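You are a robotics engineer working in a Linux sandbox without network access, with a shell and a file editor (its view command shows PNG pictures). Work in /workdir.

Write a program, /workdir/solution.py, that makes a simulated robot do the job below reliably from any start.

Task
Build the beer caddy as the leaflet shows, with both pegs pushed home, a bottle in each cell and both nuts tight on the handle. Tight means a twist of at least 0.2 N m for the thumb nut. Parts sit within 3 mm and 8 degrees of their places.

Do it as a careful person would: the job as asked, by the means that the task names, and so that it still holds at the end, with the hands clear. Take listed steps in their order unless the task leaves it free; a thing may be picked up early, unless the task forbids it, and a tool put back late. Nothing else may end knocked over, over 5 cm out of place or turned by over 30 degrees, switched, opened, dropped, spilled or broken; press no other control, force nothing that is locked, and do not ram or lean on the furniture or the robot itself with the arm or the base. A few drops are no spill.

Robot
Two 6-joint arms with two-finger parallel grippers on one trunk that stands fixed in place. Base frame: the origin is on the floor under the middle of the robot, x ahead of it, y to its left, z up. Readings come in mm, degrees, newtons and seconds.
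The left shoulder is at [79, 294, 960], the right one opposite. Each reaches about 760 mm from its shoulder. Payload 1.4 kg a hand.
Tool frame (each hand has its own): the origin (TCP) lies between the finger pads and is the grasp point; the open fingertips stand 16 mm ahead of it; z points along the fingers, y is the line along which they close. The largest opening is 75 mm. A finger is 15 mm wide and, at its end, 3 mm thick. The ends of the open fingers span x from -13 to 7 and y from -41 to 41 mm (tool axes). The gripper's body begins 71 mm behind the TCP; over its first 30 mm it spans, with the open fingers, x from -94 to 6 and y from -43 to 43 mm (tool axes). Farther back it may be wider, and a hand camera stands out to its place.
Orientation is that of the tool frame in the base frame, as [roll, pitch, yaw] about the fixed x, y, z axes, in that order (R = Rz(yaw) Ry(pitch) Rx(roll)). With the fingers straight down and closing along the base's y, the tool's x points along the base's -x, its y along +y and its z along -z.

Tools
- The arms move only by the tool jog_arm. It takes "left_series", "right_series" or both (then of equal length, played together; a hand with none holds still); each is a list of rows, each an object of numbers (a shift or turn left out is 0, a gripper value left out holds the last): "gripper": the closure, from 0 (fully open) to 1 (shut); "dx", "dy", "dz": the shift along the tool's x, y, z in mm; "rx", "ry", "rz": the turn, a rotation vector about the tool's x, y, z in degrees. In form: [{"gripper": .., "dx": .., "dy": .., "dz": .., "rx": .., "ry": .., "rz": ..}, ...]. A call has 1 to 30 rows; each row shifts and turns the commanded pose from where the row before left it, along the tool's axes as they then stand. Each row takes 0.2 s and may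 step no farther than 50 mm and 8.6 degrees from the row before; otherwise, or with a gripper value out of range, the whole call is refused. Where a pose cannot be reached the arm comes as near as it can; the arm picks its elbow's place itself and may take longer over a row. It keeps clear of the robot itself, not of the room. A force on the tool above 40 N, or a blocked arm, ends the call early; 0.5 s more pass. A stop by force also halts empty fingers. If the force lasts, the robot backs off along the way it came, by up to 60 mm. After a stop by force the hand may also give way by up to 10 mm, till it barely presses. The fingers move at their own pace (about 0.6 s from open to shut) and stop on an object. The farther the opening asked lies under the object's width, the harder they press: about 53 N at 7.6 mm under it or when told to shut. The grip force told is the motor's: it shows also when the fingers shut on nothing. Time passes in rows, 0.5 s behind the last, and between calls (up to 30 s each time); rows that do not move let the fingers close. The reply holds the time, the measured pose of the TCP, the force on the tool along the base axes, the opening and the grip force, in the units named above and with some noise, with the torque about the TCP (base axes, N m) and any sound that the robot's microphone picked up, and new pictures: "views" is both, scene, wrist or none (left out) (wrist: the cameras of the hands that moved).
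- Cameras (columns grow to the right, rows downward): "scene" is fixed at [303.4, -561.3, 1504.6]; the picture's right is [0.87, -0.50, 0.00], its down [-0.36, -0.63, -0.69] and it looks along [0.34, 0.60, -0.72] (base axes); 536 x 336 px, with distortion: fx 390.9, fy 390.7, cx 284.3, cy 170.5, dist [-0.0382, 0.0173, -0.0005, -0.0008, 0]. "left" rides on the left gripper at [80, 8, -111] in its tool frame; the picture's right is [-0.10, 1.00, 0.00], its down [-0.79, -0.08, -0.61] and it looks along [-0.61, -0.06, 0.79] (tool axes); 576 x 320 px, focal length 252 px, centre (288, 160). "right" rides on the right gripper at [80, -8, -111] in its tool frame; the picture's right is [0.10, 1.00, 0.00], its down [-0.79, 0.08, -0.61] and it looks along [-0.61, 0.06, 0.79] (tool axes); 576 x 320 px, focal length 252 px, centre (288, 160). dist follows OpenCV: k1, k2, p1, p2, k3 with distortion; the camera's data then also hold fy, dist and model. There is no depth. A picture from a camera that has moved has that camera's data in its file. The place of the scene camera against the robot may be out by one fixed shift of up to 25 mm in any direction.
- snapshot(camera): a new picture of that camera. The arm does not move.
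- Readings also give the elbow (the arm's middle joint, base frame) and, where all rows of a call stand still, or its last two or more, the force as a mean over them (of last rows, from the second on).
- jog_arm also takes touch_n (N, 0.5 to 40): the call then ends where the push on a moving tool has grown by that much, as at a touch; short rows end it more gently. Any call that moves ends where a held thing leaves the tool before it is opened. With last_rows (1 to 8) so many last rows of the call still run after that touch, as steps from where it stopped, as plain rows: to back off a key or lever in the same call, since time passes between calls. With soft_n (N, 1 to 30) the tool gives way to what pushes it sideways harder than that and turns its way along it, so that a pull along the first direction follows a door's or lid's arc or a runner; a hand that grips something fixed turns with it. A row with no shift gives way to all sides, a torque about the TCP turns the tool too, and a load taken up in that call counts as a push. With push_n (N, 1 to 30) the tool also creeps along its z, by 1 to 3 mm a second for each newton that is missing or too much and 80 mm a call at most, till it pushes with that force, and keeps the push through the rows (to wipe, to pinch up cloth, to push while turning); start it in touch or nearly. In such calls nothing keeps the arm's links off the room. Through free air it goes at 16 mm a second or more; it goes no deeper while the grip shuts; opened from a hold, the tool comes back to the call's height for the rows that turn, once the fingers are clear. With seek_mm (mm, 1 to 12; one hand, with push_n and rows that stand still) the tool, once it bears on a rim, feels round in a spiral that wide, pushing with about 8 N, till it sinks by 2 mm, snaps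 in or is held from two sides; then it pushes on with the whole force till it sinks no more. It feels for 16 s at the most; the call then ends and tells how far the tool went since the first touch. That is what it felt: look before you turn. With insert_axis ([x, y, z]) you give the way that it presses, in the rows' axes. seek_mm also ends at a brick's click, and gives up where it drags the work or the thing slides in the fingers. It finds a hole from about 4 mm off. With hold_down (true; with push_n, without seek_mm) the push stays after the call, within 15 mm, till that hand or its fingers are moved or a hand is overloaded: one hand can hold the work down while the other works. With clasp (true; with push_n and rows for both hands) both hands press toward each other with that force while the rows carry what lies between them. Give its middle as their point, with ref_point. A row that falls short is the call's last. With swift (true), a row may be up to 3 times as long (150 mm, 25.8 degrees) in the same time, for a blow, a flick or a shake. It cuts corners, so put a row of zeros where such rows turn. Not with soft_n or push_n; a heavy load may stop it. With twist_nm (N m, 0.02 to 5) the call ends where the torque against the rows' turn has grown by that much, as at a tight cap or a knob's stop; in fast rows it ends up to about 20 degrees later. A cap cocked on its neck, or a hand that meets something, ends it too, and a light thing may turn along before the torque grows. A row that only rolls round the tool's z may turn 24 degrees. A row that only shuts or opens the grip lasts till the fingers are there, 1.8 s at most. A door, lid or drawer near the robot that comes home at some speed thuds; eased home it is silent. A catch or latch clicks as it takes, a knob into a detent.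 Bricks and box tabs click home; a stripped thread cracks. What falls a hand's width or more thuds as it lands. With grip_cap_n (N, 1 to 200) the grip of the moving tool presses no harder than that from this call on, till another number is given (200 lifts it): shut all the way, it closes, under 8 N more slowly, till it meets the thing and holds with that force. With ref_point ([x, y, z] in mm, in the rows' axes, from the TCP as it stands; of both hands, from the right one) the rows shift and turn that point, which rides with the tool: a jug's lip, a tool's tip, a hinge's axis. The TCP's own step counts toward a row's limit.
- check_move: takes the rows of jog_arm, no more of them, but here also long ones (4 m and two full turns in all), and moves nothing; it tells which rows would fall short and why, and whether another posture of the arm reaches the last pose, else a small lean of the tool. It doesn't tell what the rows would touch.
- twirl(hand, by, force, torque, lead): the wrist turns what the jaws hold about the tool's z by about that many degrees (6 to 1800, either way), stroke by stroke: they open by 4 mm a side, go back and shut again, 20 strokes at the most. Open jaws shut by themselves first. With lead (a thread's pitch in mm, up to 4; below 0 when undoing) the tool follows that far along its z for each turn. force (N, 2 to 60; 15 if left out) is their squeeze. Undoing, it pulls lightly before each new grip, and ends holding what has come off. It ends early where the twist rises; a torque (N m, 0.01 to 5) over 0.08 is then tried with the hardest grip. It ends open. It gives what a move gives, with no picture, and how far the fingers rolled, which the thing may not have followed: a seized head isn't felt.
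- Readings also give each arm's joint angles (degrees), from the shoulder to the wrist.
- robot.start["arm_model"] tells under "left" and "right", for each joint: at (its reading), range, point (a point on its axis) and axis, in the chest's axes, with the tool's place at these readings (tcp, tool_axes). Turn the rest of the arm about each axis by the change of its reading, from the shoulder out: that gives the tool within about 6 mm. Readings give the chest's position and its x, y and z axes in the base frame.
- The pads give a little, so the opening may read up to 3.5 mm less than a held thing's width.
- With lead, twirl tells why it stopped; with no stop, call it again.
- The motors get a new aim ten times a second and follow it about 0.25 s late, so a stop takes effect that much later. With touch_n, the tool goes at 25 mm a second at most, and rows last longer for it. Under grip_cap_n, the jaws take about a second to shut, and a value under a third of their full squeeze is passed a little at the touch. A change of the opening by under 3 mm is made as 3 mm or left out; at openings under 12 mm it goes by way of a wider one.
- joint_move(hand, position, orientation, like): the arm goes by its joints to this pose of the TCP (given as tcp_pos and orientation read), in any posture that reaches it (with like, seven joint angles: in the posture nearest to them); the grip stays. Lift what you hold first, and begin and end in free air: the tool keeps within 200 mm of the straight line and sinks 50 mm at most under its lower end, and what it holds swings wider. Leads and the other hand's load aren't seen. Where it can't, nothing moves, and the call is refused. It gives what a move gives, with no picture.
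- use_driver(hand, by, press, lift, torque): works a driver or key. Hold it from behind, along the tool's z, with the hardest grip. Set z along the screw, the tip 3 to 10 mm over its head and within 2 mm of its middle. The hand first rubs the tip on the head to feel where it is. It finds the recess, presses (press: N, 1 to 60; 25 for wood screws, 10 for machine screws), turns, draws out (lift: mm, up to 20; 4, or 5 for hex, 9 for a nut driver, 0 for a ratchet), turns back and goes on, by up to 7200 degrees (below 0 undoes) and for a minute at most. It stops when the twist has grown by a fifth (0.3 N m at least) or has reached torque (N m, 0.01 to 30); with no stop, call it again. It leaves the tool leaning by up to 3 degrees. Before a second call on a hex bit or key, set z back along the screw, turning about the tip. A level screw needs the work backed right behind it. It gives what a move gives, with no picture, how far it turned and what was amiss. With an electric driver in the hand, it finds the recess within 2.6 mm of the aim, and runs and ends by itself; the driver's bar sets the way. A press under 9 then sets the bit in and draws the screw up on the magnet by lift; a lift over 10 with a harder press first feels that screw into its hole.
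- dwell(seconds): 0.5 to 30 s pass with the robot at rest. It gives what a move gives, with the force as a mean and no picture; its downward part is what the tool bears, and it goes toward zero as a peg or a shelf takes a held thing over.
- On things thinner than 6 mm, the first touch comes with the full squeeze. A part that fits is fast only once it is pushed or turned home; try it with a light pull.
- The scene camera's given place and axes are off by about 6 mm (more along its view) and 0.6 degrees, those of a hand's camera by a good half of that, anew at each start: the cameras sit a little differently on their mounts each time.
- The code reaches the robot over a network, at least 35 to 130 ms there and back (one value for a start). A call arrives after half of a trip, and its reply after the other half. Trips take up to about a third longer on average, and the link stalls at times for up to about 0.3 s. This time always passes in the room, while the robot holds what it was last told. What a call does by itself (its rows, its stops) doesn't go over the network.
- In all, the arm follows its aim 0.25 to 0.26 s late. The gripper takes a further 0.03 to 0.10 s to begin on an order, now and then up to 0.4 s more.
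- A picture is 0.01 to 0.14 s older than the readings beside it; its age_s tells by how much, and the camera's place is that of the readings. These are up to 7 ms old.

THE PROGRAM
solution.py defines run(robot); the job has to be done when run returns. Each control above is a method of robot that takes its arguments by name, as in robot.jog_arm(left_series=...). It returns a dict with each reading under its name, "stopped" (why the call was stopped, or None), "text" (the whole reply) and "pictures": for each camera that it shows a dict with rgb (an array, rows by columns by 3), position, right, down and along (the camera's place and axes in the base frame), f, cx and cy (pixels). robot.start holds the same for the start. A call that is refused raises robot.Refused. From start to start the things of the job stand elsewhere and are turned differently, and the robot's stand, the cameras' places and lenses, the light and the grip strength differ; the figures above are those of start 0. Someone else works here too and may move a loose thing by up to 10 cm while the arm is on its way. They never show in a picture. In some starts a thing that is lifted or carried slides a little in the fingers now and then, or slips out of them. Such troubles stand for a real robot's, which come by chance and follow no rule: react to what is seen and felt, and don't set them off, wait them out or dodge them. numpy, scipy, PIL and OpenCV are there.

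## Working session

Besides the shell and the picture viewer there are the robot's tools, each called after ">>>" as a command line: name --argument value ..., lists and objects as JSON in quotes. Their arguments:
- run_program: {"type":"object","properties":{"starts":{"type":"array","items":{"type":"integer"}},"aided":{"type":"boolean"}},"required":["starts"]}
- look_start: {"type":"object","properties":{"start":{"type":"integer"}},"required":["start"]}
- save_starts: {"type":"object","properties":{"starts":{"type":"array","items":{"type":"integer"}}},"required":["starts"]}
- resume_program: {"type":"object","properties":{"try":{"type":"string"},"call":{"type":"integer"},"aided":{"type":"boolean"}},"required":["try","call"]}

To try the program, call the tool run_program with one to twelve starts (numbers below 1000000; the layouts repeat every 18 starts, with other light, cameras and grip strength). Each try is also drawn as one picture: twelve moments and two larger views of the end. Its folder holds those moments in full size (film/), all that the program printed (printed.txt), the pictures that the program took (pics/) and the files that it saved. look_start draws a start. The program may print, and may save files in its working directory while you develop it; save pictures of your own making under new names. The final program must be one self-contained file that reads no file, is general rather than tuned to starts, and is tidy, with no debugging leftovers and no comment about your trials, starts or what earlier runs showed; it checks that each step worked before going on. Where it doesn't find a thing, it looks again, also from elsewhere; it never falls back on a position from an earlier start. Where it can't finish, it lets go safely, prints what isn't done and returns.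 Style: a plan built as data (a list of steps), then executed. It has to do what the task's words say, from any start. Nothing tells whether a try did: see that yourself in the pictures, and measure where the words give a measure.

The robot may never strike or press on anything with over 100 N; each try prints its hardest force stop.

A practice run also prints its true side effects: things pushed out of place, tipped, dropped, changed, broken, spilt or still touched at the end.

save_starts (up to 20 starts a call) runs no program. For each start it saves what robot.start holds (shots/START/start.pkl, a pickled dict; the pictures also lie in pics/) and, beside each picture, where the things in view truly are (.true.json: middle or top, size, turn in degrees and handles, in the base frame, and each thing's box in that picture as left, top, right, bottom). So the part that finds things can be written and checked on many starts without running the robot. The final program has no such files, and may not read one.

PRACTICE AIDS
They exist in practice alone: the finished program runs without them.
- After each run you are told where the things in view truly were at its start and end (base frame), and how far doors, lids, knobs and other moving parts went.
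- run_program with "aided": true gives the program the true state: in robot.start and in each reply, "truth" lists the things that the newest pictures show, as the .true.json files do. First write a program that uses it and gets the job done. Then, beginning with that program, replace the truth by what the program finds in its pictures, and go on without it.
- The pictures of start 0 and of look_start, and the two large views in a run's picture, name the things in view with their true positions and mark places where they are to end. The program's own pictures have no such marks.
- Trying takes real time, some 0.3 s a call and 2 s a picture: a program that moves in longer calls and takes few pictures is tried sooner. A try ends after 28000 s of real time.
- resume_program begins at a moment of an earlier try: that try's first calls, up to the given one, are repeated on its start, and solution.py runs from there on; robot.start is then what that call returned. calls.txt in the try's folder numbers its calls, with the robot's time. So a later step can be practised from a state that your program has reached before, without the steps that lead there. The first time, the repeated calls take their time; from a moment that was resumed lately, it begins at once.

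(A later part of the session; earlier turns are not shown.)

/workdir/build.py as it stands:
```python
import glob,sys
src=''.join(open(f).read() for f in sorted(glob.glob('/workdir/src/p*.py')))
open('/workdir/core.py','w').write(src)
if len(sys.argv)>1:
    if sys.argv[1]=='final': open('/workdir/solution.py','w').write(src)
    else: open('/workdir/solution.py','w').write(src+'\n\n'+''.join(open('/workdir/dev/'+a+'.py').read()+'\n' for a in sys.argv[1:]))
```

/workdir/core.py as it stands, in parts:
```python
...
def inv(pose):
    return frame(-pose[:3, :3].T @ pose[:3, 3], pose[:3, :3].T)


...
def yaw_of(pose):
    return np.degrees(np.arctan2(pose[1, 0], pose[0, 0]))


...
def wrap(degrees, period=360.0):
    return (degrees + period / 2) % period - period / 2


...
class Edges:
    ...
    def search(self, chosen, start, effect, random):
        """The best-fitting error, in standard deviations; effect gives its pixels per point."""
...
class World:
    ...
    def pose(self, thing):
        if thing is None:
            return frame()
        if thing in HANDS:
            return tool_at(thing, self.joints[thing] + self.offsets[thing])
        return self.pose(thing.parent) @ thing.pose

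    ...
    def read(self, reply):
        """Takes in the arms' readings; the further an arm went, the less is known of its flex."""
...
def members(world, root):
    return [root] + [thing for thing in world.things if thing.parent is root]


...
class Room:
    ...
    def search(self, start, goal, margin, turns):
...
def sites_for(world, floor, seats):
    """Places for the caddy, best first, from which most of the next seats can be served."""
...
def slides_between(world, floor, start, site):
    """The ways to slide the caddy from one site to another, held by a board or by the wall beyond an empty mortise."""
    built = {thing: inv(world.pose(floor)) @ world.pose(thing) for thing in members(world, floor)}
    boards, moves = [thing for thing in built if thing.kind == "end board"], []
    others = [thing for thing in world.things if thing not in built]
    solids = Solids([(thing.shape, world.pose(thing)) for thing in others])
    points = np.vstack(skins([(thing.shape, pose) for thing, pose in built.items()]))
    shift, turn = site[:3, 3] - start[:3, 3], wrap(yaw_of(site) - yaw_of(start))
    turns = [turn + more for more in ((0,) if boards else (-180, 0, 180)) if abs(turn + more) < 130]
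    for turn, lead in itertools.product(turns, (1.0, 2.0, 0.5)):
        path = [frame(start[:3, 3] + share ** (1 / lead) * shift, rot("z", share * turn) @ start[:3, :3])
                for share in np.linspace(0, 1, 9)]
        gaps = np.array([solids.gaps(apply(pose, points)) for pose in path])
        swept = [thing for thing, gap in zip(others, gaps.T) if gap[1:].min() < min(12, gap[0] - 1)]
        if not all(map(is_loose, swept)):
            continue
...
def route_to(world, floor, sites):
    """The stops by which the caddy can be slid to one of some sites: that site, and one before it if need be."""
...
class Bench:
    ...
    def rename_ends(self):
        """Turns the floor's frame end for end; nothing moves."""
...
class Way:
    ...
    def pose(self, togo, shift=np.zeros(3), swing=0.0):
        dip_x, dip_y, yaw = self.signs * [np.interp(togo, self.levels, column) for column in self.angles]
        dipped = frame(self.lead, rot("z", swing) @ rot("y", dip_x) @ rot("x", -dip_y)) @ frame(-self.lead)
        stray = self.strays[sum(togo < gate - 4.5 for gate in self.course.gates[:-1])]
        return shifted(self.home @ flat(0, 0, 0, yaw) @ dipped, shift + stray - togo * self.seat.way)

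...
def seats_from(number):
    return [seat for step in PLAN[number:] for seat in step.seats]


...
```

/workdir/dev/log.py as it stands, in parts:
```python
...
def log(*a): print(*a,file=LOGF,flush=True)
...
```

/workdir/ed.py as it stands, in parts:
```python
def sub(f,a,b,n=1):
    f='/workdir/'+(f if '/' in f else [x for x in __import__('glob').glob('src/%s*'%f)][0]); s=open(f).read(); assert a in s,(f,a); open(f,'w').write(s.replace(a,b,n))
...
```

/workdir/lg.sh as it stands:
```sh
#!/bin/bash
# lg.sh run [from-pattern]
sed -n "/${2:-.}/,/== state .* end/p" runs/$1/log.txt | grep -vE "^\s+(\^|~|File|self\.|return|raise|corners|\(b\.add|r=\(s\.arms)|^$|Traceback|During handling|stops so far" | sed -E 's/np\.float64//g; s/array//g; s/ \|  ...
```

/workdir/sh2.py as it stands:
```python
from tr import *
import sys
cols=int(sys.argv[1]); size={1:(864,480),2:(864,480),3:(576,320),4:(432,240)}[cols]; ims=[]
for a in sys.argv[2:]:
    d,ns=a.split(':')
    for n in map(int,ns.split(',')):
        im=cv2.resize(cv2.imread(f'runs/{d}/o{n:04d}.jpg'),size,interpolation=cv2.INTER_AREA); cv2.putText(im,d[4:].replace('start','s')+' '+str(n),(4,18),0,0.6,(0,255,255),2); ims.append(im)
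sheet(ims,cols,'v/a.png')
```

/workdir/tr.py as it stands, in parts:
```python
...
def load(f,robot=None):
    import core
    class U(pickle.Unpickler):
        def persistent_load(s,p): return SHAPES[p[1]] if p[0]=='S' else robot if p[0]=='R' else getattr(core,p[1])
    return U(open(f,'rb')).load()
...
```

View /workdir/v/a.png

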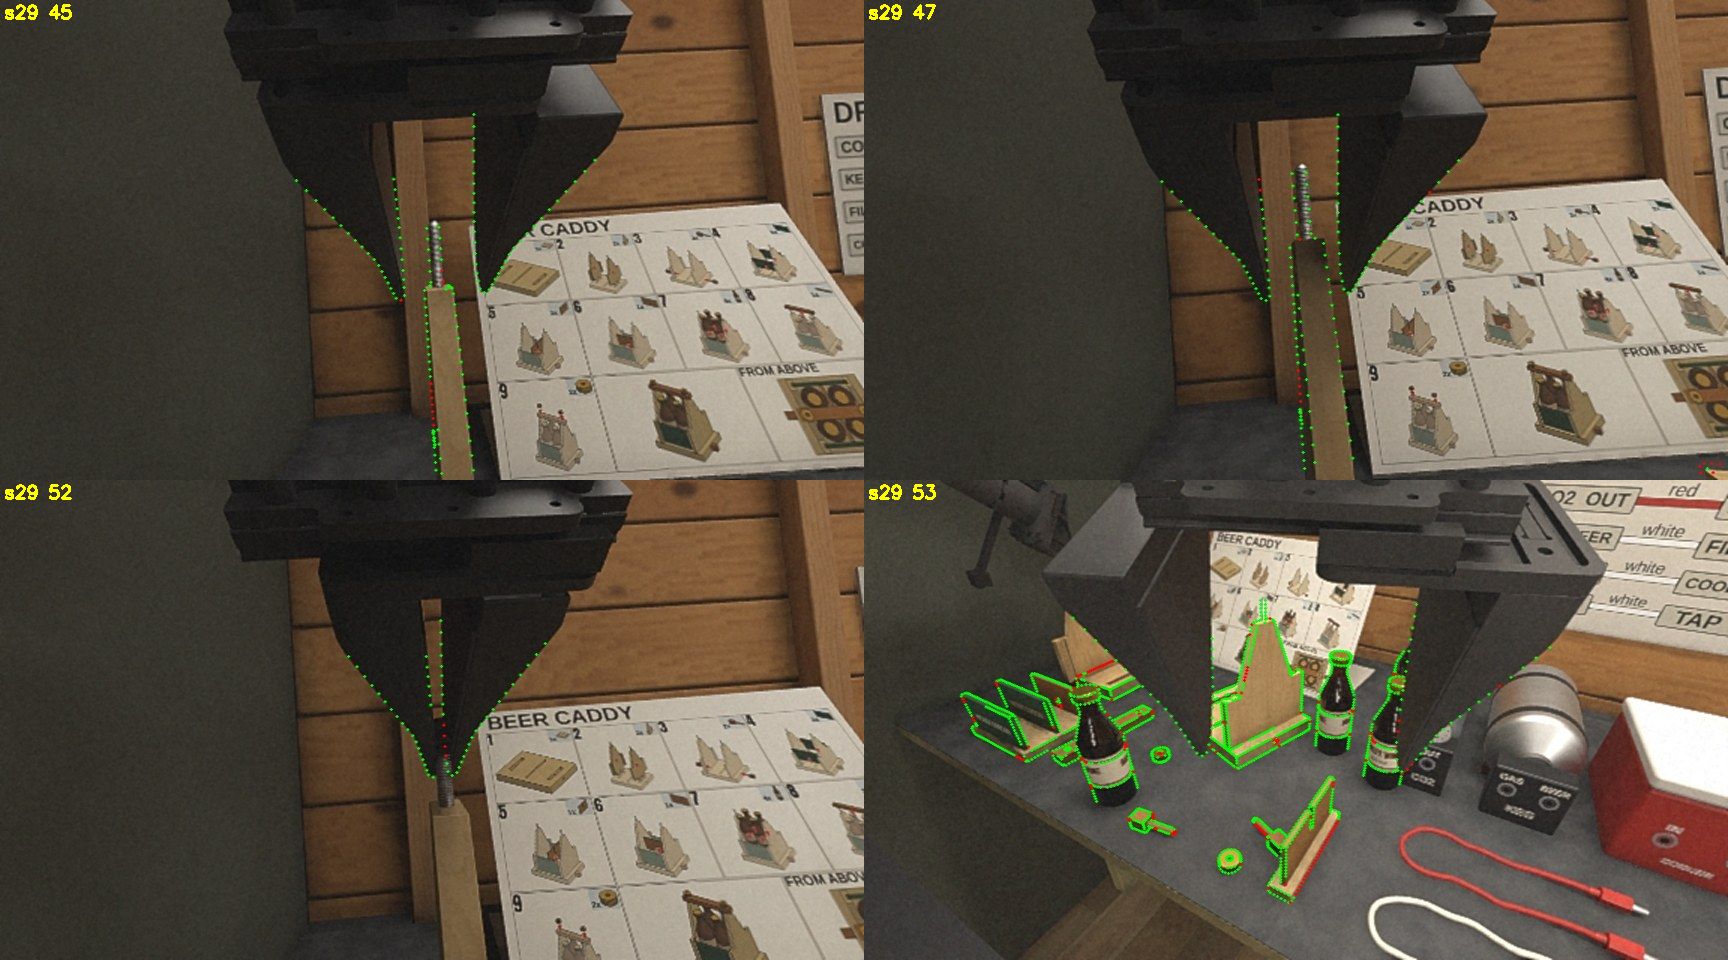

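```bash
cd /workdir && W=170 ./lg.sh 039_start34 "step 7 True" | grep -v "^ move" | head -60; cat u7.py
```

```text
== state 426 t=797.6 step 7 True
[426 798s] grasp ('right', 'notched divider', ([ 372., -154., 744.]), (1.5))
[426 798s] rest left
 look 428 left 0.1s peg:0.52/13
 look 430 right 0.1s notche:0.87/52
 look 432 right 0.1s notche:0.73/56
 look 436 right 0.1s notche:0.76/55
[436 813s] fit ('right', 'notched divider')
 before watch togo 100.0 off [-0. 3.5 0. ] turn [ 0.8 -0.2 -0.1] sd [3.17 1.64 2.41 0.68 1.93 0.27]
 look 439 right 0.2s notche:0.80/55
 after watch togo 97.8 off [1.7 8. 0. ] turn [ 0.9 -0.1 0.4] sd [0.36 0.21 0.43 0.11 0.19 0.09]
 look 441 right 0.1s notche:0.77/55
 look 443 right 0.1s notche:0.71/54
 lead_in [-1 -1 -1] togo 80.4 off [-0.5 0.3 0. ] turn [0.2 0.3 0.1] sd [0.41 0.34 0.43 0.1 0.14 0.09]
 press 447 rows 4 goal 76.4 f 0.5 -> togo 77.9 off [-0.8 -0.5 0. ] turn [-0.2 -0.1 -0.2] F [1. 2.2 0.3]
 press 448 rows 5 goal 69.9 f 0.5 -> togo 69.8 off [-0.6 -1.2 0. ] turn [-0.2 -0.2 -0.3] F [2.3 3.1 0.4]
 press 449 rows 8 goal 53.8 f 0.5 -> togo 54.4 off [-2.6 -1.4 0. ] turn [-0. -0.1 0. ] F [ 0.6 1.7 -0.2]
 press 450 rows 9 goal 34.4 f 0.5 -> togo 33.5 off [-1.4 -1.3 0. ] turn [-0.2 0.2 -0. ] F [ 1.8 1.3 -0.1]
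 press 451 rows 9 goal 13.5 f 0.5 -> togo 11.0 off [-2. -1.6 0. ] turn [-0.4 0.3 -0.2] F [0.8 1.1 0.6]
 press 452 rows 5 goal 4.0 f 0.5 -> togo 7.4 off [-0.5 -1.2 0. ] turn [ 0.1 2.7 -0.1] F [-2.3 -2.4 0.6]
 press 453 rows 4 goal 3.4 f 0.5 -> togo 7.7 off [-0.7 -1.3 0. ] turn [0. 3.6 0.1] F [-2.1 -0.8 2.5]
 press 454 rows 22 goal 5.7 f 1.3 -> togo 8.0 off [-0.3 -1.8 0. ] turn [-0.4 0.4 0.1] F [0.3 0.9 1.7]
 press 455 rows 22 goal 6.0 f 1.6 -> togo 7.8 off [-0. -1.7 0. ] turn [-0.7 -0. -0.1] F [1.4 0.4 0.9]
 press 456 rows 22 goal 5.8 f 1.9 -> togo 2.4 off [ 1.8 -1.2 0. ] turn [-1.2 -5.2 0.1] F [ 2.4 1.4 -0.3]
 press 457 rows 4 goal -1.5 f 0.5 -> togo 0.2 off [ 1.1 -2.5 0. ] turn [-0.7 -0.3 0.1] F [-1.7 -1.5 1.1]
 press 458 rows 3 goal -0.5 f 0.5 -> togo 0.2 off [ 0.6 -2.2 0. ] turn [-0.6 -0.3 0. ] F [-0.7 -2.6 1.1]
 look 459 right 0.2s notche:0.88/18
[459 861s] leave ('right', 'notched divider')
 look 463 left 0.1s peg:0.57/13
 look 464 right 0.2s notche:0.86/37
 sits notched divider [ 0. 0. 0.86 36.73] [-3.34 -0.22 0.56] [ -5.72 -0.25 179.66]
 look 466 left 0.2s notche:0.31/5
 look 468 right 0.2s notche:0.91/31
 sits notched divider [ 0.31 4.7 0.91 31.27] [-3.13 -0.05 0.13] [ 0.09 -4.12 0.05]
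 look 470 left 0.2s peg:0.49/30 notche:0.74/8
 look 472 right 0.1s notche:0.91/18
 sits notched divider [ 0.74 7.88 0.91 18.28] [-3.44 -0.12 0.33] [ 0.09 -4.44 0.15]
TROUBLE 8 Changed('the notched divider sits badly') add
== state 472 t=885.0 trouble 8
recover notched divider
 look 473 left 0.1s peg:0.52/28
 look 474 right 0.1s peg:0.58/29
 look 475 left 0.1s peg:0.54/28 notche:0.71/9
 look 476 right 0.1s peg:0.56/29 notche:0.87/18
 sits notched divider [ 0.71 8.64 0.87 18.44] [-3.49 -0.15 0.31] [ 6.01 0.15 -179.84]
 look 478 left 0.1s peg:0.52/21 notche:0.69/28
 look 480 right 0.2s notche:0.62/17
 sits notched divider [ 0.69 28.33 0.62 17.37] [-3.38 -0.24 0.22] [ 0.04 -4.24 0.13]
 look 482 left 0.2s peg:0.48/12 notche:0.80/21
 look 484 right 0.1s notche:0.90/21
 sits notched divider [ 0.8 21.26 0.9 20.66] [-3.28 -0.24 0.16] [ 0.07 -4.33 0.15]
TROUBLE 8 NoWay('no way was found to bring the notched divider to its place') add>fetch
== state 484 t=899.1 trouble 8
recover notched divider
from tr import *
import core,sys,time
core.log=lambda *a:None
b,n=load(sys.argv[1]); w=b.world; F=w.pose(b.floor); kind=sys.argv[2]
print('bench',w.bench[:3,3].round(),round(yaw_of(w.bench),1))
for t in w.things:
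    P=w.pose(t)
    if t.parent is None: print(t.kind,P[:3,3].round(),round(yaw_of(P)),'rel',apply(inv(w.bench),P[:3,3]).round())
for t in stock(w,kind):
    P=w.pose(t); print('==',t.kind,P[:3,3].round(),round(yaw_of(P)))
    for hand in HANDS:
        room=gripper_room(w,hand,kind,ignore=[t])
        H=HANDLING[kind]
        for gi,(c,g) in enumerate(H.grips+H.spares):
            best=None
            for at in alike(kind,P):
                tools=[backed(at@g),at@g,raised(at@g,H.rise)]
                J=[w.joints_to(hand,x) for x in tools]; sp=min(map(joint_room,J))
                if sp<0: continue
                gaps=np.min([room.gaps(j) for j in J],axis=0)
                names=[x.kind for x in room.things]+['BORDER','BENCH','?','trunk']
                if len(names)>len(gaps): names.remove('?')
                o=np.argsort(gaps)[:3]
                e=(min(sp,gaps.min()),round(sp,1),[(names[i],round(float(gaps[i]),1)) for i in o],round(yaw_of(at)))
                if best is None or e[0]>best[0]: best=e
            if best: print(hand,gi,best[1:])
```

```bash
cd /workdir && for s in 25 27 32; do echo -- $s; grep -E "^== state|sits peg" runs/039_start$s/log.txt | tail -12 | cut -c1-130| head -7; done
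```

```text
-- 25
   sits peg [ 0.76 15.92  0.82 28.15] [-1.36 -0.34 -0.15] [-0.21  0.35  0.49]
== state 213 t=450.4 step 3 True
== state 315 t=668.3 step 4 True
   sits peg [ 0.72 13.89  0.71 23.17] [ 0.37 -0.14 -0.42] [-1.13 -0.85  0.13]
   sits peg [0 0 0 0] [ 1.91  0.25 -0.61] [0.21 0.59 0.57]
   sits peg [ 0.42 30.14  0.43 24.9 ] [1.1 0.  0. ] [0. 0. 0.]
   sits peg [ 0.52 37.8   0.55 23.92] [ 3.79  0.05 -0.49] [-7.77  1.73 -0.31]
-- 27
   sits peg [ 0.7  27.14  0.36 35.53] [-9.56 -0.37  0.1 ] [-8.29 -0.26  0.55]
== state 455 t=969.3 trouble 5
   sits peg [ 0.68 30.21  0.58 26.32] [-9.12  0.43 -0.96] [10.37 -2.75  1.9 ]
   sits peg [ 0.35 16.66  0.43 22.68] [-1.1  0.   0. ] [0. 0. 0.]
   sits peg [ 0.75 14.43  0.55 27.49] [-9.43 -0.34 -0.57] [ 9.15 -1.12  0.52]
== state 470 t=1033.5 trouble 5
   sits peg [ 0.7  18.65  0.62 34.21] [-9.7  -0.22 -0.61] [ 9.33 -2.35  2.56]
-- 32
   sits peg [0 0 0 0] [-0.6  -0.01  0.07] [ 6.1  -0.25  0.22]
   sits peg [ 0.81  8.95  0.64 23.13] [-0.35  0.04  0.16] [-2.34 -0.36  0.18]
   sits peg [0 0 0 0] [14.41  0.13 -0.31] [-4.58  1.02  0.43]
   sits peg [ 0.17 34.76  0.    0.  ] [1.1 0.  0. ] [0. 0. 0.]
   sits peg [ 0.58 40.72  0.    0.  ] [14.69 -0.17 -0.16] [-12.4   -0.04   0.55]
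== state 783 t=1714.3 trouble 5
   sits peg [ 0.    0.    0.79 10.23] [-15.13   0.51  -0.96] [10.17 -1.4   0.25]
```

```bash
cd /workdir && for d in runs/03[3-9]_start*; do n=$(grep -c "sits notched" $d/log.txt 2>/dev/null); [ "${n:-0}" -gt 0 ] && { echo "$d: $(grep 'sits notched' $d/log.txt | sed -E 's/.*divider \[[^]]*\] //; s/ +/ /g' | tr '\n' ';' | cut -c1-120) | forked: $(sed -n "/fit ('.*forked/,/leave/p" $d/log.txt | grep press | sed -E 's/.*togo ([-0-9]+).*/\1/' | tr '\n' ' ')"; }; done; python sh2.py 2 039_start34:464,478
```

```text
runs/036_start11: [ 0.16 0.02 -0.12] [ -0.15 0.07 180. ];[ 0.1 0.02 -0.25] [ -0.2 0.09 179.95]; | forked: 63 56 42 29 22 22 
runs/036_start6: [-0.03 -0.01 -0.06] [ 0.07 0. -179.73];[-0.01 -0.02 -0.14] [ 0.13 0.02 -179.66]; | forked: 61 53 39 29 29 30 24 20 
runs/039_start18: [-0.15 -0.07 -0.29] [ 0.66 0.12 -179.3 ];[ 0.02 -0.12 -0.29] [ 1.14 0.2 -179.1 ]; | forked: 60 51 33 30 30 24 22 
runs/039_start28: [-0.02 0.1 -0.33] [ 0.34 -0.13 -179.76];[ 0.09 0.07 -0.64] [ 0.67 -0.05 -179.7 ]; | forked: 62 55 39 28 22 22 
runs/039_start30: [ 0.19 -0.1 -0.07] [ 0.08 0.17 -179.86];[ 0.32 -0.11 -0.25] [ 0.45 0.19 -179.84]; | forked: 61 53 36 27 21 22 
runs/039_start33: [ 0.04 -0.29 1.23] [ 0.58 0.29 -179.73];[ 0.18 -0.35 1.21] [ 1.12 0.38 -179.67]; | forked: 62 53 37 31 31 31 31 31 23 23 
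runs/039_start34: [-3.34 -0.22 0.56] [ -5.72 -0.25 179.66];[-3.13 -0.05 0.13] [ 0.09 -4.12 0.05];[-3.44 -0.12 0.33] [ 0.09 -4.44 0.15];[-3 | forked: 
runs/039_start39: [-0.05 0.13 -0.3 ] [ 0.71 -0.18 -179.88];[ 0.05 0.19 -0.4 ] [ 1.09 -0.27 -179.93]; | forked: 62 55 39 31 31 31 32 32 31 31 62 54 38 30 30 31 31 24 22 
```

View /workdir/v/a.png

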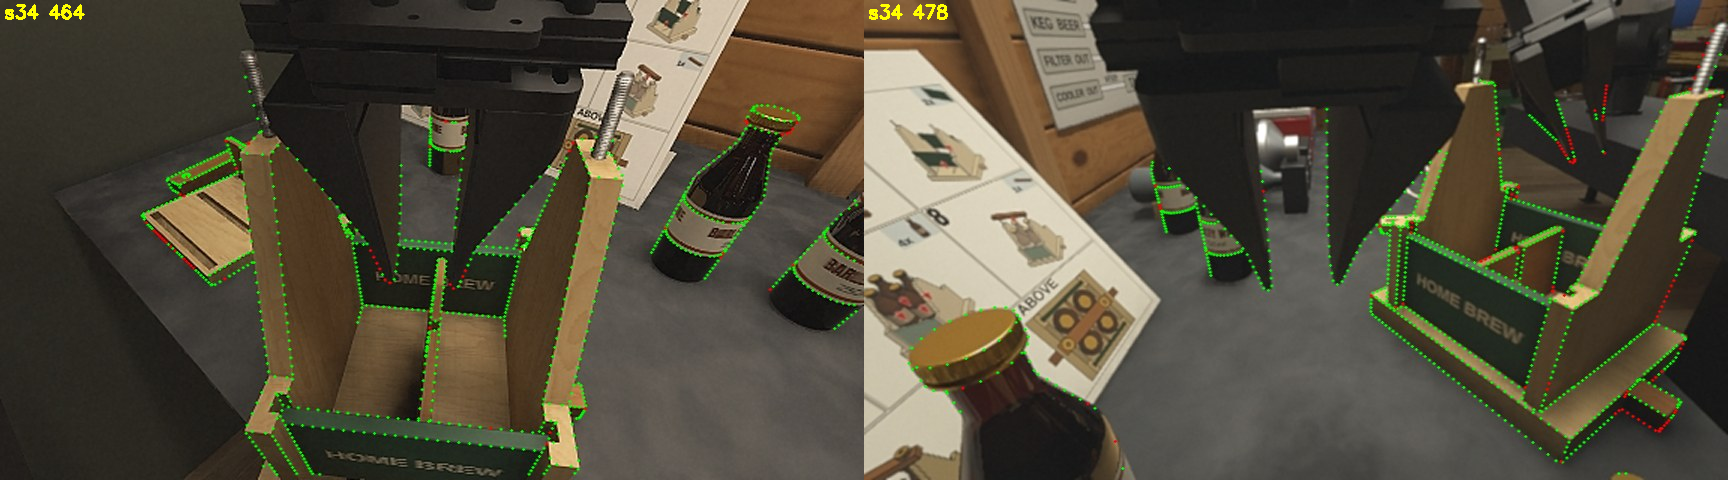

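```bash
cd /workdir && cp -r src src_039 && cat ed.py && cat > e70.py <<'EOF'
from ed import *
# drag by the near board
sub('p8','''    """The ways to slide the caddy from one site to another, held by a board or by the wall beyond an empty mortise."""
    built = {thing: inv(world.pose(floor)) @ world.pose(thing) for thing in members(world, floor)}
    boards, moves = [thing for thing in built if thing.kind == "end board"], []
''','''    """The ways to slide the caddy from one site to another, held by a board or by the wall beyond an empty mortise.

    A board rocks its peg loose when it is dragged, so the far one is spared unless other tries have failed."""
    built = {thing: inv(world.pose(floor)) @ world.pose(thing) for thing in members(world, floor)}
    spared = world.margin > 2 and any(thing.kind == "peg" for thing in built)
    boards, moves = [thing for thing in built if thing.kind == "end board" and not (spared and built[thing][0, 3] > 0)], []
''')
EOF
python e70.py && python build.py && cat > u20.py <<'EOF'
from tr import *
import sys,time,core
core.log=lambda *a:None
for d in sorted(glob.glob('runs/039_start*')):
    m=re.search(r'== state (\d+) \S+ step 3 True',open(d+'/log.txt').read())
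    if not m: continue
    b,_=load(f'{d}/s{int(m[1]):04d}.pkl'); w=b.world; w.margin=4.0; t=time.time()
    b.rename_ends(); now=w.pose(b.floor)
    S=sites_for(w,b.floor,seats_from(4)[:5]); R=route_to(w,b.floor,S)
    out=[]
    for s in R or []:
        mv=slides_between(w,b.floor,now,s)[0]; out.append((mv.hand,s[:2,3].round(),round(wrap(yaw_of(s)-yaw_of(now))),round(float(mv.cost),1))); now=s
    print(d[-7:],w.pose(b.floor)[:2,3].round(),out,'%.0fs'%(time.time()-t),flush=True)
EOF
OMP_NUM_THREADS=1 python u20.py
```

```text
def sub(f,a,b,n=1):
    f='/workdir/'+(f if '/' in f else [x for x in __import__('glob').glob('src/%s*'%f)][0]); s=open(f).read(); assert a in s,(f,a); open(f,'w').write(s.replace(a,b,n))
def span(f,a,b,new):
    """replace from the start of a up to (not including) b"""
    f='/workdir/'+(f if '/' in f else [x for x in __import__('glob').glob('src/%s*'%f)][0]); s=open(f).read(); i=s.index(a); j=s.index(b,i+1) if b else len(s); open(f,'w').write(s[:i]+new+s[j:])
start18 [559.  95.] [('left', array([427.,  88.]), -72, 1.2), ('right', array([402.,  96.]), -77, 1.7)] 8s
start25 [470. 110.] [('left', array([377.,  57.]), -69, 10.1), ('right', array([350.,  89.]), -68, 7.4)] 10s
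start27 [643.  -8.] [('left', array([488.,   6.]), -65, 7.5), ('right', array([424.,  59.]), -70, 7.7)] 9s
start28 [472. 170.] [('left', array([381., 118.]), -69, 10.1), ('right', array([350.,  88.]), -63, 7.7)] 10s
start30 [475. 153.] [('right', array([465., 126.]), 88, 1.7), ('left', array([350., 113.]), 114, 7.5)] 9s
start31 [560.  52.] [('left', array([396.,  22.]), -26, 7.4), ('right', array([350.,  -3.]), -41, 7.5)] 16s
start32 [388. 109.] [('left', array([350.,  36.]), -98, 1.2), ('right', array([350.,  70.]), -58, 1.1)] 10s
start33 [395.   1.] [('left', array([371., -28.]), -100, 4.5), ('right', array([371.,  -2.]), -58, 1.0)] 14s
start34 [496. 146.] [('right', array([434.,  76.]), 98, 4.9), ('left', array([356.,  72.]), 115, 4.7)] 8s
start35 [424. 102.] [('left', array([364.,  58.]), -81, 1.2), ('right', array([350.,  48.]), -65, 4.3)] 12s
start39 [497.  59.] [('left', array([397.,  59.]), -31, 1.1), ('right', array([350.,  52.]), -48, 1.2)] 11s
```

```bash
cd /workdir && W=190 ./lg.sh 039_start31 "\[687 " | grep -v "press" | head -70
```

```text
[687 1468s] fit ('right', 'peg')
 move 688 right rows 12 err [ 1.1 -4.7 1.2] [-0. 0.8 -0.1] F [ 1.6 -2.1 2.2] w 17.1
 before watch togo 62.8 off [0. 1.6 1.5] turn [ 0.7 -0.4 -0.1] sd [1.36 1.85 2.4 1.98 1.32 0.45]
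 look 689 right 0.2s floor:0.06/21 divide:0.58/14 peg:0.36/48
 look 691 left 0.4s end bo:0.06/87 end bo:0.23/39 floor:0.24/104 peg:0.01/9 peg:0.11/20 bottle:0.06/30
 look 693 left 0.4s end bo:0.18/111 end bo:0.11/91 floor:0.26/71 notche:0.33/12 peg:0.07/19 bottle:0.06/19 | missing bottle
 look 695 left 0.4s end bo:0.09/75 end bo:0.04/73 floor:0.13/98 divide:0.17/4 peg:0.31/22 | missing bottle
 look 697 left 0.4s end bo:0.12/138 end bo:0.04/70 floor:0.13/84 notche:0.33/10 peg:0.28/22 | missing notched divider bottle
 after watch togo 62.6 off [0. 2.6 0.8] turn [ 0.8 -0.5 0.1] sd [1.15 1.7 2.29 1.98 1.32 0.43]
 move 698 right rows 4 err [ 2.8 -3.4 1.6] [-0.2 0. 0. ] F [ 3. -1.8 -1.4] w 17.1
 look 699 left 0.4s end bo:0.12/139 end bo:0.11/71 floor:0.16/83 peg:0.36/21 | missing notched divider bottle
 look 701 left 0.4s peg:0.32/12 peg:0.63/5 | missing notched divider
 move 702 right rows 10 err [-7.4 9. -0.5] [0. 2.2 0.1] F [-5.3 1.9 -0.7] w 17.1
 move 703 right rows 4 err [-5.6 8.2 0.7] [0.2 1.4 0.4] F [ 0.3 1.7 -1.8] w 17.1
 move 704 right rows 4 err [-3.6 6.8 1. ] [-0.1 0.9 0.6] F [-2. 2.5 -2.7] w 17.1
 lead_in [1 1 1] togo 32.0 off [ 0. -0.4 1.2] turn [ 0.8 -0.5 0.6] sd [0.98 1.18 1.43 1.75 1.32 0.47]
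 look 718 left 0.3s peg:0.27/11 peg:0.64/6 | missing notched divider
 move 719 right rows 12 err [-4.7 5.9 0.1] [-0.2 1.3 0.4] F [-3.7 2.3 -1.5] w 17.1
 before watch togo 50.0 off [0. 0.9 0.5] turn [ 1.2 -0.7 0.4] sd [1.38 1.82 2.44 2.51 1.88 0.49]
 look 720 right 0.3s floor:0.07/54 peg:0.36/49 bottle:0.58/16 | missing notched divider
 look 723 left 0.4s end bo:0.08/81 end bo:0.10/73 floor:0.30/99 peg:0.00/10 peg:0.10/18 | missing notched divider
 move 725 left rows 47 err [ 3.5 -1.3 2. ] [-0.5 -1. 0.2] F [ 0.3 -0.2 0.6] w 29.6
 look 726 left 0.4s end bo:0.07/57 end bo:0.02/68 floor:0.22/106 peg:0.32/22 nut:0.04/5 bottle:0.50/47
 look 728 left 0.3s end bo:0.10/130 floor:0.31/31 divide:0.58/6 peg:0.29/39 bottle:0.31/72
 look 731 left 0.3s end bo:0.04/95 end bo:0.18/105 floor:0.32/50 notche:0.23/4 peg:0.05/12
 after watch togo 55.5 off [ 0. 1. -0.6] turn [ 1. -0.2 0.1] sd [1.35 1.79 2.39 2.52 1.86 0.49]
 move 732 right rows 4 err [ 4. -4.9 0.6] [-0.4 -0.6 0.1] F [ 2.1 -2.3 -2. ] w 17.1
 look 733 left 0.3s end bo:0.26/72
 move 734 right rows 8 err [-2.1 6.6 -0.3] [-0.5 1.1 0.4] F [-3.1 1.9 -1.1] w 17.1
 look 735 left 0.2s 
 NOTE 736 right hand out of reach, approached as far as the arm can row 6 (row 6: joint 4 at its end (1 is at the shoulder); short by 4.0 mm and 0.0 degrees)
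TROUBLE 5 NoWay('joint 4 at its end (1 is at the shoulder)') lock>add>fit>settle>line>follow>follow>send>send
== state 738 t=1606.1 trouble 5
recover peg
 look 739 left 0.1s 
 move 740 right rows 4 err [ 2.9 -1.7 -12.5] [-1.5 -1.4 -0.3] F [ 3.1 -0.1 -4.1] w 17.1
 look 741 right 0.2s end bo:0.04/18 floor:0.07/62 peg:0.44/54 notche:0.47/39
 look 742 left 0.2s end bo:0.10/84 floor:0.02/58 peg:0.00/5 end bo:0.16/110
 look 743 right 0.2s floor:0.07/61 peg:0.46/58 notche:0.49/38 end bo:0.03/20
 sits end board [ 0.16 110.17 0.03 20.19] [0.04 0.2 0.35] [-0.01 -0.04 -0.14]
 look 746 left 0.3s slat:0.33/18 end bo:0.40/65 floor:0.07/67 peg:0.12/21 end bo:0.14/126
 STOP 748 stopped in row 11 (right hand): the force on the tool passed its limit at 45 N (the readings are from after the stop) ('r', 17.5, 56.8, [326.9, -190.3, 977.9], [-0.3, -1.3, 1.0], [
TROUBLE 5 Stopped('stopped in row 11 (right hand): the force on the tool passed its limit at 45 N (the readings are from after the stop)') lock>add>add>sits>face>go_to_any>travel>follow>foll
== state 750 t=1631.6 trouble 5
recover None
 look 751 left 0.3s slat:0.35/18 end bo:0.14/67 end bo:0.26/124 floor:0.04/65 peg:0.03/22 bottle:0.24/4
 look 752 right 0.3s end bo:0.14/128 peg:0.18/48 bottle:0.42/91 nut:0.04/7
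[752 1632s] set_down (([ 504., -310., 748.]), 68)
 move 754 right rows 39 err [-5.9 10. 25.5] [ 5.3 -0.8 1. ] F [-5.2 -0.3 8.4] w 17.1
 look 755 right 0.3s floor:0.03/17 peg:0.20/46 nut:0.06/26 bottle:0.18/25 | missing nut
 move 756 right rows 8 err [-1.6 13.6 52. ] [ 9.8 -2.2 0.4] F [-9.9 -0.5 17. ] w 17.1
 move 757 right rows 21 err [-0.4 14.9 60.3] [10.6 -3. 0.5] F [-9.9 -4.3 21.6] w 17.1
 move 758 right rows 1 err [0.2 0.9 4.3] [ 0.8 -0.3 -0.2] F [-1.6 -1.1 2.8] w 17.1
 move 760 right rows 1 err [-2.6 3. -5.3] [ 0.5 1.3 -0.1] F [0.3 0.6 0.1] w 36.1
 look 761 right 0.3s end bo:0.09/9 floor:0.03/28 peg:0.13/32 bottle:0.08/38 | missing bottle nut
 look 762 left 0.3s slat:0.36/16 end bo:0.17/60 floor:0.02/66 peg:0.00/21 end bo:0.12/125 | missing bottle nut
 look 763 right 0.3s floor:0.03/28 end bo:0.13/8 peg:0.14/32 | missing bottle peg nut
 sits end board [ 0.12 124.61 0.13 8.13] [0. 0. 1.25] [-0. 0. 0.]
 look 766 left 0.5s slat r:0.57/30 end bo:0.18/97 floor:0.01/59 peg:0.00/16 end bo:0.14/121 | missing peg nut
 look 769 right 0.6s end bo:0.11/113 floor:0.03/112 peg:0.01/22 end bo:0.08/59 bottle:0.59/72 bottle:0.44/32 | missing peg nut
 sits end board [ 0.14 121.17 0.08 59.05] [0. 0. 1.25] [0. 0. 0.]
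 look 772 left 0.5s end bo:0.18/113 floor:0.03/81 peg:0.00/13 end bo:0.26/84 bottle:0.44/43 | missing peg nut
 look 774 right 0.5s end bo:0.16/88 floor:0.05/70 end bo:0.16/90 bottle:0.10/12 | missing peg nut
 sits end board [ 0.26 83.8 0.16 89.51] [0. 0. 9.25] [0. 0. 0.]
TROUBLE 5 Changed('the end board is not seen at its place') lock>add>add>sits
== state 774 t=1694.0 trouble 5
recover peg
 look 775 left 0.5s end bo:0.16/117 floor:0.05/106 peg:0.00/12 bottle:0.42/43 | missing peg nut
 look 776 right 0.5s end bo:0.19/90 floor:0.05/108 bottle:0.13/12 | missing bottle peg nut
 look 778 right 0.3s slat:0.34/9 end bo:0.07/31 floor:0.08/115 notche:0.55/12 bottle:0.57/48 bottle:0.60/74 | missing bottle peg nut
```

```bash
cd /workdir && W=190 ./lg.sh 039_start31 "\[585 " | grep -v "press" | sed -n '/other peg/,/\[687/p' | head -60; python sh2.py 3 039_start31:655,660,665,679,689,691 2>&1 | tail -1; ls runs/039_start31/o06[3-9]*
```

```text
TROUBLE 5 Changed('the other peg is no longer home') lock
== state 662 t=1425.3 trouble 5
recover peg
 look 663 left 0.1s peg:0.49/5 bottle:0.60/32
 look 664 right 0.1s slat:0.58/7 peg:0.53/10 bottle:0.54/6
 look 665 left 0.1s peg:0.57/5
 look 666 right 0.1s peg:0.68/10 bottle:0.52/7
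 sits peg [ 0. 0. 0.68 10.08] [-12.47 -0.02 -1.05] [ 6.04 -1.68 -0.49]
 look 668 left 0.1s peg:0.29/16 bottle:0.55/54
 move 669 right rows 9 err [-0.3 -1. -4.4] [-0.2 0.6 0.3] F [ 0.2 -0.9 0.6] w 29.6
 look 670 right 0.1s peg:0.24/10
 sits peg [ 0.29 15.71 0.24 9.72] [-1.1 0. 0. ] [0. 0. 0.]
 look 672 left 0.1s peg:0.67/14
 look 674 right 0.1s peg:0.49/31
 sits peg [ 0.67 13.54 0.49 31.2 ] [-13.07 0.43 -0.11] [ 1.38 -0.25 -0.62]
 look 675 left 0.1s end bo:0.74/60
 look 676 right 0.1s peg:0.51/28 end bo:0.80/70
 sits end board [ 0.74 60.5 0.8 70.3 ] [ 0.32 -0.03 0.39] [ 0.02 0.09 -0.02]
[676 1446s] grasp ('right', 'peg', ([403., -80., 753.]), (2.4))
[676 1446s] rest left
 look 678 left 0.1s 
 move 680 right rows 35 err [-2.3 -0.2 1.3] [-1. 0.9 0.5] F [-2. 0.8 0.6] w 35.3
 look 681 right 0.1s notche:0.54/17 peg:0.52/23
 look 683 right 0.1s peg:0.48/36
 move 686 right rows 8 err [-3.7 3.9 -0.1] [-0.6 1.3 0.4] F [-3.4 0.7 -0.3] w 17.1
 look 687 right 0.2s floor:0.03/57 peg:0.35/51 divide:0.59/14 bottle:0.59/38
[687 1468s] fit ('right', 'peg')

runs/039_start31/o0632.jpg
runs/039_start31/o0634.jpg
runs/039_start31/o0646.jpg
runs/039_start31/o0648.jpg
runs/039_start31/o0650.jpg
runs/039_start31/o0652.jpg
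runs/039_start31/o0662.jpg
runs/039_start31/o0663.jpg
runs/039_start31/o0664.jpg
runs/039_start31/o0665.jpg
runs/039_start31/o0666.jpg
runs/039_start31/o0668.jpg
runs/039_start31/o0670.jpg
runs/039_start31/o0672.jpg
runs/039_start31/o0674.jpg
runs/039_start31/o0675.jpg
runs/039_start31/o0676.jpg
runs/039_start31/o0678.jpg
runs/039_start31/o0681.jpg
runs/039_start31/o0683.jpg
runs/039_start31/o0687.jpg
runs/039_start31/o0689.jpg
runs/039_start31/o0691.jpg
runs/039_start31/o0693.jpg
runs/039_start31/o0695.jpg
runs/039_start31/o0697.jpg
runs/039_start31/o0699.jpg
```

```bash
cd /workdir && python sh2.py 3 039_start31:674,681,683,687,689,691
```

```text
(no output)
```

View /workdir/v/a.png

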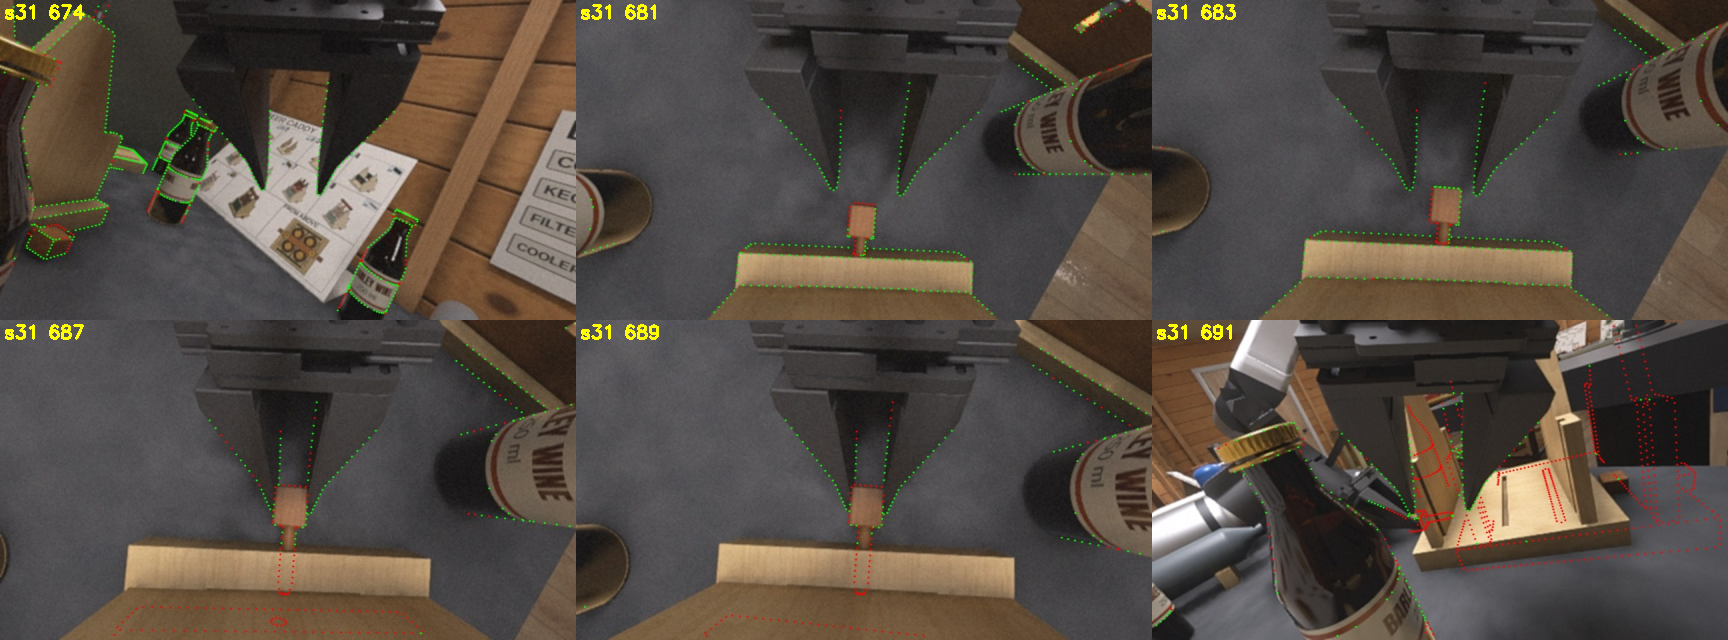

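```bash
cd /workdir && python - <<'EOF'
import re,glob
for s in (18,39,28,30,33,34,25,27,32,35):
    out=[]
    for l in open(f'runs/039_start{s}/log.txt'):
        if l.strip().startswith('look'):
            m=[(k,float(a),int(o)) for k,a,o in re.findall(r'(floor|end bo):([\d.]+)/(\d+)',l) if float(a)<0.42 and int(o)>15]
            if m: out.append(l.split()[1]+':'+','.join(f'{k[0]}{a}/{o}' for k,a,o in m))
    print(s,' '.join(out)[:900])
EOF
sed -n '/^class Edges/,$p' src/p3_sight.py
```

```text
18 340:e0.07/22,f0.17/28 343:e0.06/18,f0.03/25 345:e0.13/82,e0.08/23,f0.23/44 347:e0.08/103,e0.09/31,f0.06/40 349:e0.06/60,e0.07/33,f0.04/43 351:e0.13/122,e0.08/34,f0.07/78 353:e0.15/117,e0.07/33,f0.06/79 355:e0.12/114,e0.1/33,f0.05/79 438:f0.37/39
39 
28 603:e0.31/28
30 
33 439:f0.06/49 441:f0.04/30 443:e0.24/112,f0.08/61 445:e0.13/47,e0.07/86,f0.07/84 447:e0.15/56,e0.18/64,f0.15/96 449:e0.13/95,f0.33/84 451:e0.11/96,e0.07/22,f0.21/87 453:e0.12/96,e0.09/22,f0.19/86
34 98:e0.1/17
25 25:f0.21/61,e0.36/17
27 359:f0.32/33
32 168:e0.09/127,e0.09/48,f0.27/95 172:e0.07/128,e0.08/52,f0.29/99 346:e0.07/37,f0.07/41 413:e0.07/37,f0.08/42 470:f0.12/29 502:f0.15/57 652:f0.03/44 656:e0.05/79,e0.14/72,f0.18/103 658:e0.14/89,e0.18/81,f0.24/100 660:e0.02/23,e0.09/95,f0.31/61 662:e0.08/91 664:e0.07/91 666:e0.07/91
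35 394:e0.06/40,f0.01/68 464:e0.02/43,f0.0/50 529:e0.06/40,f0.15/44 593:e0.06/40,f0.14/36 660:e0.08/37,f0.04/75 701:f0.01/18 703:f0.02/34 705:e0.08/84,f0.41/29 707:e0.1/60,e0.16/82,f0.2/81 709:e0.16/133,e0.11/117,f0.28/66 711:e0.22/40 753:f0.22/45 815:e0.05/41,f0.09/41 857:e0.15/39,f0.06/62 858:e0.14/58,f0.11/32,e0.23/58 859:f0.04/62,e0.18/38 861:e0.1/116,f0.05/112,e0.14/99 864:e0.14/32,f0.05/81,e0.09/74 866:e0.19/82,f0.02/79,e0.19/122 868:e0.06/19,f0.07/89,e0.14/85 870:e0.21/91,f0.06/106 871:e0.11/63,f0.08/179 881:e0.16/70,f0.05/37 882:e0.14/67,f0.06/37 885:e0.11/67,f0.07/89
class Edges:
    """The points on the bodies' edges that a view should show, and the edges found near them."""

    STEP = 0.5

    def __init__(self, view, camera, bodies, wanted):
        self.view = view
        parts = [(np.zeros((0, 3)), np.zeros((0, 3)), np.zeros(0, int), np.zeros(0, int))]
        for number in wanted:
            shape, pose = bodies[number]
            pose = inv(camera) @ pose
            points, tangents, labels = shape.edge_points(inv(pose)[:3, 3])
            parts.append((apply(pose, points), tangents @ pose[:3, :3].T, labels, np.full(len(labels), number)))
        points, tangents, self.label, self.body = (np.concatenate(column) for column in zip(*parts))
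        self.pixel = view.project(points)
        along = view.project(points + tangents) - self.pixel
        self.across = unit(along)[:, ::-1] * [1, -1]
        self.depth, self.point = points[:, 2], apply(camera, points)
        pull = np.c_[self.across, -(self.across * points[:, :2]).sum(1) / np.maximum(self.depth, 1)]
        self.pull = pull @ camera[:3, :3].T * (view.f / np.maximum(self.depth, 1))[:, None]
        spacing = np.array([shape.spacing for shape, _ in bodies])[self.body]
        self.length = np.minimum(np.linalg.norm(along, axis=1) * spacing, 6.0)
        self.keep((self.depth > 30) & view.holds(self.pixel) & (self.length > 0.7))
        self.sort_out(camera, bodies)

    def keep(self, chosen):
        for name, value in vars(self).items():
            if isinstance(value, np.ndarray):
                setattr(self, name, value[chosen])

    def sort_out(self, camera, bodies):
        """Drops hidden points, and notes which materials meet at the others."""
        steps = np.array([-3.0, -0.9, 0.0, 0.9, 3.0])
        pixels = self.pixel[:, None] + steps[:, None] * self.across[:, None]
        hits = cast(self.view, camera, bodies, pixels.reshape(-1, 2))
        depth, owner, material, normal, offset = (
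            column.reshape(len(pixels), 5, *column.shape[1:]) for column in hits)

        def alike(a, b):
            facing = (normal[:, a] * normal[:, b]).sum(1)
            level = (facing > 0.999) & (np.abs(offset[:, a] - offset[:, b]) < 1)
            curved = (facing > 0.8) & (facing <= 0.999) & (owner[:, a] == owner[:, b])
            return (material[:, a] == material[:, b]) & (level | curved | (owner[:, [a, b]] < 0).all(1))

        foreign = (owner != self.body[:, None]) & (depth < self.depth[:, None] - 8)
        shown = (depth[:, 2] > self.depth - 1.5) & ~foreign.any(1) & ~alike(1, 3)
        shown &= (owner[:, [1, 3]] == self.body[:, None]).any(1)
        self.sides = material[:, [1, 3]]
        self.outer = self.sides[:, 0] != self.sides[:, 1]
        crowded = ~(alike(0, 1) & alike(3, 4))
        contrast = (material[:, 0] != material[:, 1]) | (material[:, 3] != material[:, 4])
        shown &= self.outer | ~contrast
        self.weight = self.length / 5 * np.where(self.outer, 1.0, 0.5) * np.where(crowded, 0.4, 1.0)
        self.weight *= np.where(self.point[:, 2] < BENCH_Z + 2.5, 0.3, 1.0)  # edges on the bench lie in shadow
        self.keep(shown)

    def measure(self, reach):
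        """Finds the colour steps across each point, as far out as reach (pixels)."""
        steps = np.arange(-reach - 3, reach + 3.01, self.STEP)
        along = self.across[:, ::-1] * [-1, 1]
        line = self.pixel[:, None] + steps[:, None] * self.across[:, None]
        colour = sum(cv2.remap(self.view.light, (line + t * along[:, None]).astype(np.float32), None,
                               cv2.INTER_LINEAR, borderMode=cv2.BORDER_REPLICATE)
                     for t in (-1.8, -0.6, 0.6, 1.8)) / 4
        slope = np.linalg.norm(colour[:, 2:] - colour[:, :-2], axis=2)[:, 4:-4]
        before, middle, after = slope[:, :-2], slope[:, 1:-1], slope[:, 2:]
        peak = (middle > before) & (middle >= after)
        fine = 0.5 * (before - after) / np.minimum(before - 2 * middle + after, -1e-9)
        self.place = steps[6:-6] + self.STEP * np.clip(fine, -0.5, 0.5)
        logs = np.log(colour + 0.006) / 2.2
        change = logs[:, 10:-2] - logs[:, 2:-10]
        hue = np.stack([change[..., 0] - change[..., 2], change[..., 1] - change[..., 0]], axis=2)
        due = HUES[self.sides[:, 1]] - HUES[self.sides[:, 0]]
        size = (due ** 2).sum(1)
        share = (hue * due[:, None]).sum(2) / np.maximum(size, 0.01)[:, None]
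        known = ((size > 0.15) & (self.sides != UNKNOWN).all(1) & (self.sides != HOLE).all(1))[:, None]
        darker = (np.isin(self.sides, (HOLE, ROBOT, GLASS)).astype(float) @ [1, -1])[:, None] * change.mean(2)
        paler = ((self.sides == PALE).astype(float) @ [-1, 1])[:, None] * change.mean(2) * (self.sides == GREY).any(1)[:, None]
        fits = np.maximum(share / 0.25, np.maximum(darker, paler) / 0.6)
        fits = np.where(known, np.clip(fits, 0.05, 1), np.where(darker < 0, 0.15, 1))
        strength = middle / (colour[:, 6:-6].mean(2) + 0.009) / 2.2
        self.merit = peak * fits * strength ** 2 / (strength ** 2 + 0.063 ** 2)
        self.merit *= (middle / np.maximum(cv2.dilate(middle, np.ones((1, 11))), 1e-9)) ** 0.35
        self.merit *= self.view.holds(line[:, 6:-6], 1)

    def nearest(self, chosen, expected, width):
        """For the chosen points: the likeliest step near the expected place, and its worth."""
        worth = self.merit[chosen] * np.exp(-0.5 * ((self.place[chosen] - expected[:, None]) / width) ** 2)
        best = (np.arange(len(worth)), worth.argmax(1))
        return self.place[chosen][best], worth[best]

    def field(self, chosen, width):
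        """The best step's worth for each place across the chosen points."""
        merit = self.merit[chosen]
        field = merit.copy()
        for k in range(1, min(int(5 * width) + 1, merit.shape[1])):
            fade = np.exp(-0.5 * (k * self.STEP / width) ** 2)
            field[:, k:] = np.maximum(field[:, k:], fade * merit[:, :-k])
            field[:, :-k] = np.maximum(field[:, :-k], fade * merit[:, k:])
        return np.pad(field, ((0, 0), (1, 1))).astype(np.float32)

    def search(self, chosen, start, effect, random):
        """The best-fitting error, in standard deviations; effect gives its pixels per point."""
        if len(chosen) > 350:
            some = random.choice(len(chosen), 350, replace=False)
            chosen, start, effect = chosen[some], start[some], effect[some]
        _, sizes, ways = np.linalg.svd(effect / np.sqrt(len(chosen)), full_matrices=False)
        ways, sizes = ways[sizes > 0.3], sizes[sizes > 0.3]
        if not len(sizes) or sizes[0] < 0.8:
            return np.zeros(effect.shape[1])
        moves = (ways @ effect.T / self.STEP).astype(np.float32)
        weight = self.weight[chosen].astype(np.float32)
        scale = min(weight.sum(), 40.0) / weight.sum()
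        tries = random.normal(size=(4000, len(sizes))) * random.uniform(0.4, 1.6, (4000, 1))
        widths = [w for w in (6.0, 4.0, 2.8, 2.0, 1.4, 1.0, 0.8) if w <= max(0.5 * sizes[0], 1.4)]
        for width in widths:
            field = self.field(chosen, width)
            middle = (start / self.STEP + field.shape[1] / 2).astype(np.float32)
            for _ in range(2):
                index = np.clip(tries.astype(np.float32) @ moves + middle, 0, field.shape[1] - 1).astype(int)
                score = scale * (field[np.arange(len(chosen)), index] @ weight) - 0.25 * (tries ** 2).sum(1)
                best = tries[np.argsort(-score)[:30]]
                jitter = np.minimum(0.6 * width / sizes, 0.6) * random.uniform(0.1, 1, (900, 1))
                tries = np.vstack([best, np.repeat(best, 30, 0) + jitter * random.normal(size=(900, len(sizes)))])
        return best[0] @ ways

    def settle(self, chosen, start, effect, error, widths=(1.6, 1.2, 0.9, 0.7, 0.7)):
        """Refines an error by least squares; also gives each point's weight."""
        _, line = np.unique(self.body[chosen] * 1000 + self.label[chosen], return_inverse=True)
        for width in widths:
            found, worth = self.nearest(chosen, start + effect @ error, width)
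            weight = self.weight[chosen] * worth
            weight = weight / (0.12 + 0.03 * np.bincount(line, weight)[line])
            weighted = effect.T * weight
            error = np.linalg.solve(np.eye(len(error)) + weighted @ effect, weighted @ (found - start))
        return error, weight

    def agreement(self, chosen, expected):
        """The share of the chosen points' outline that the picture shows where it is expected."""
        weight = self.weight[chosen] * np.where(self.outer[chosen], 1.0, 0.3)
        width = np.where((self.sides[chosen] == BRASS).any(1, keepdims=True), 1.5, 0.9)  # brass glares
        return float(self.nearest(chosen, expected, width)[1] @ weight / max(weight.sum(), 1e-6))
```

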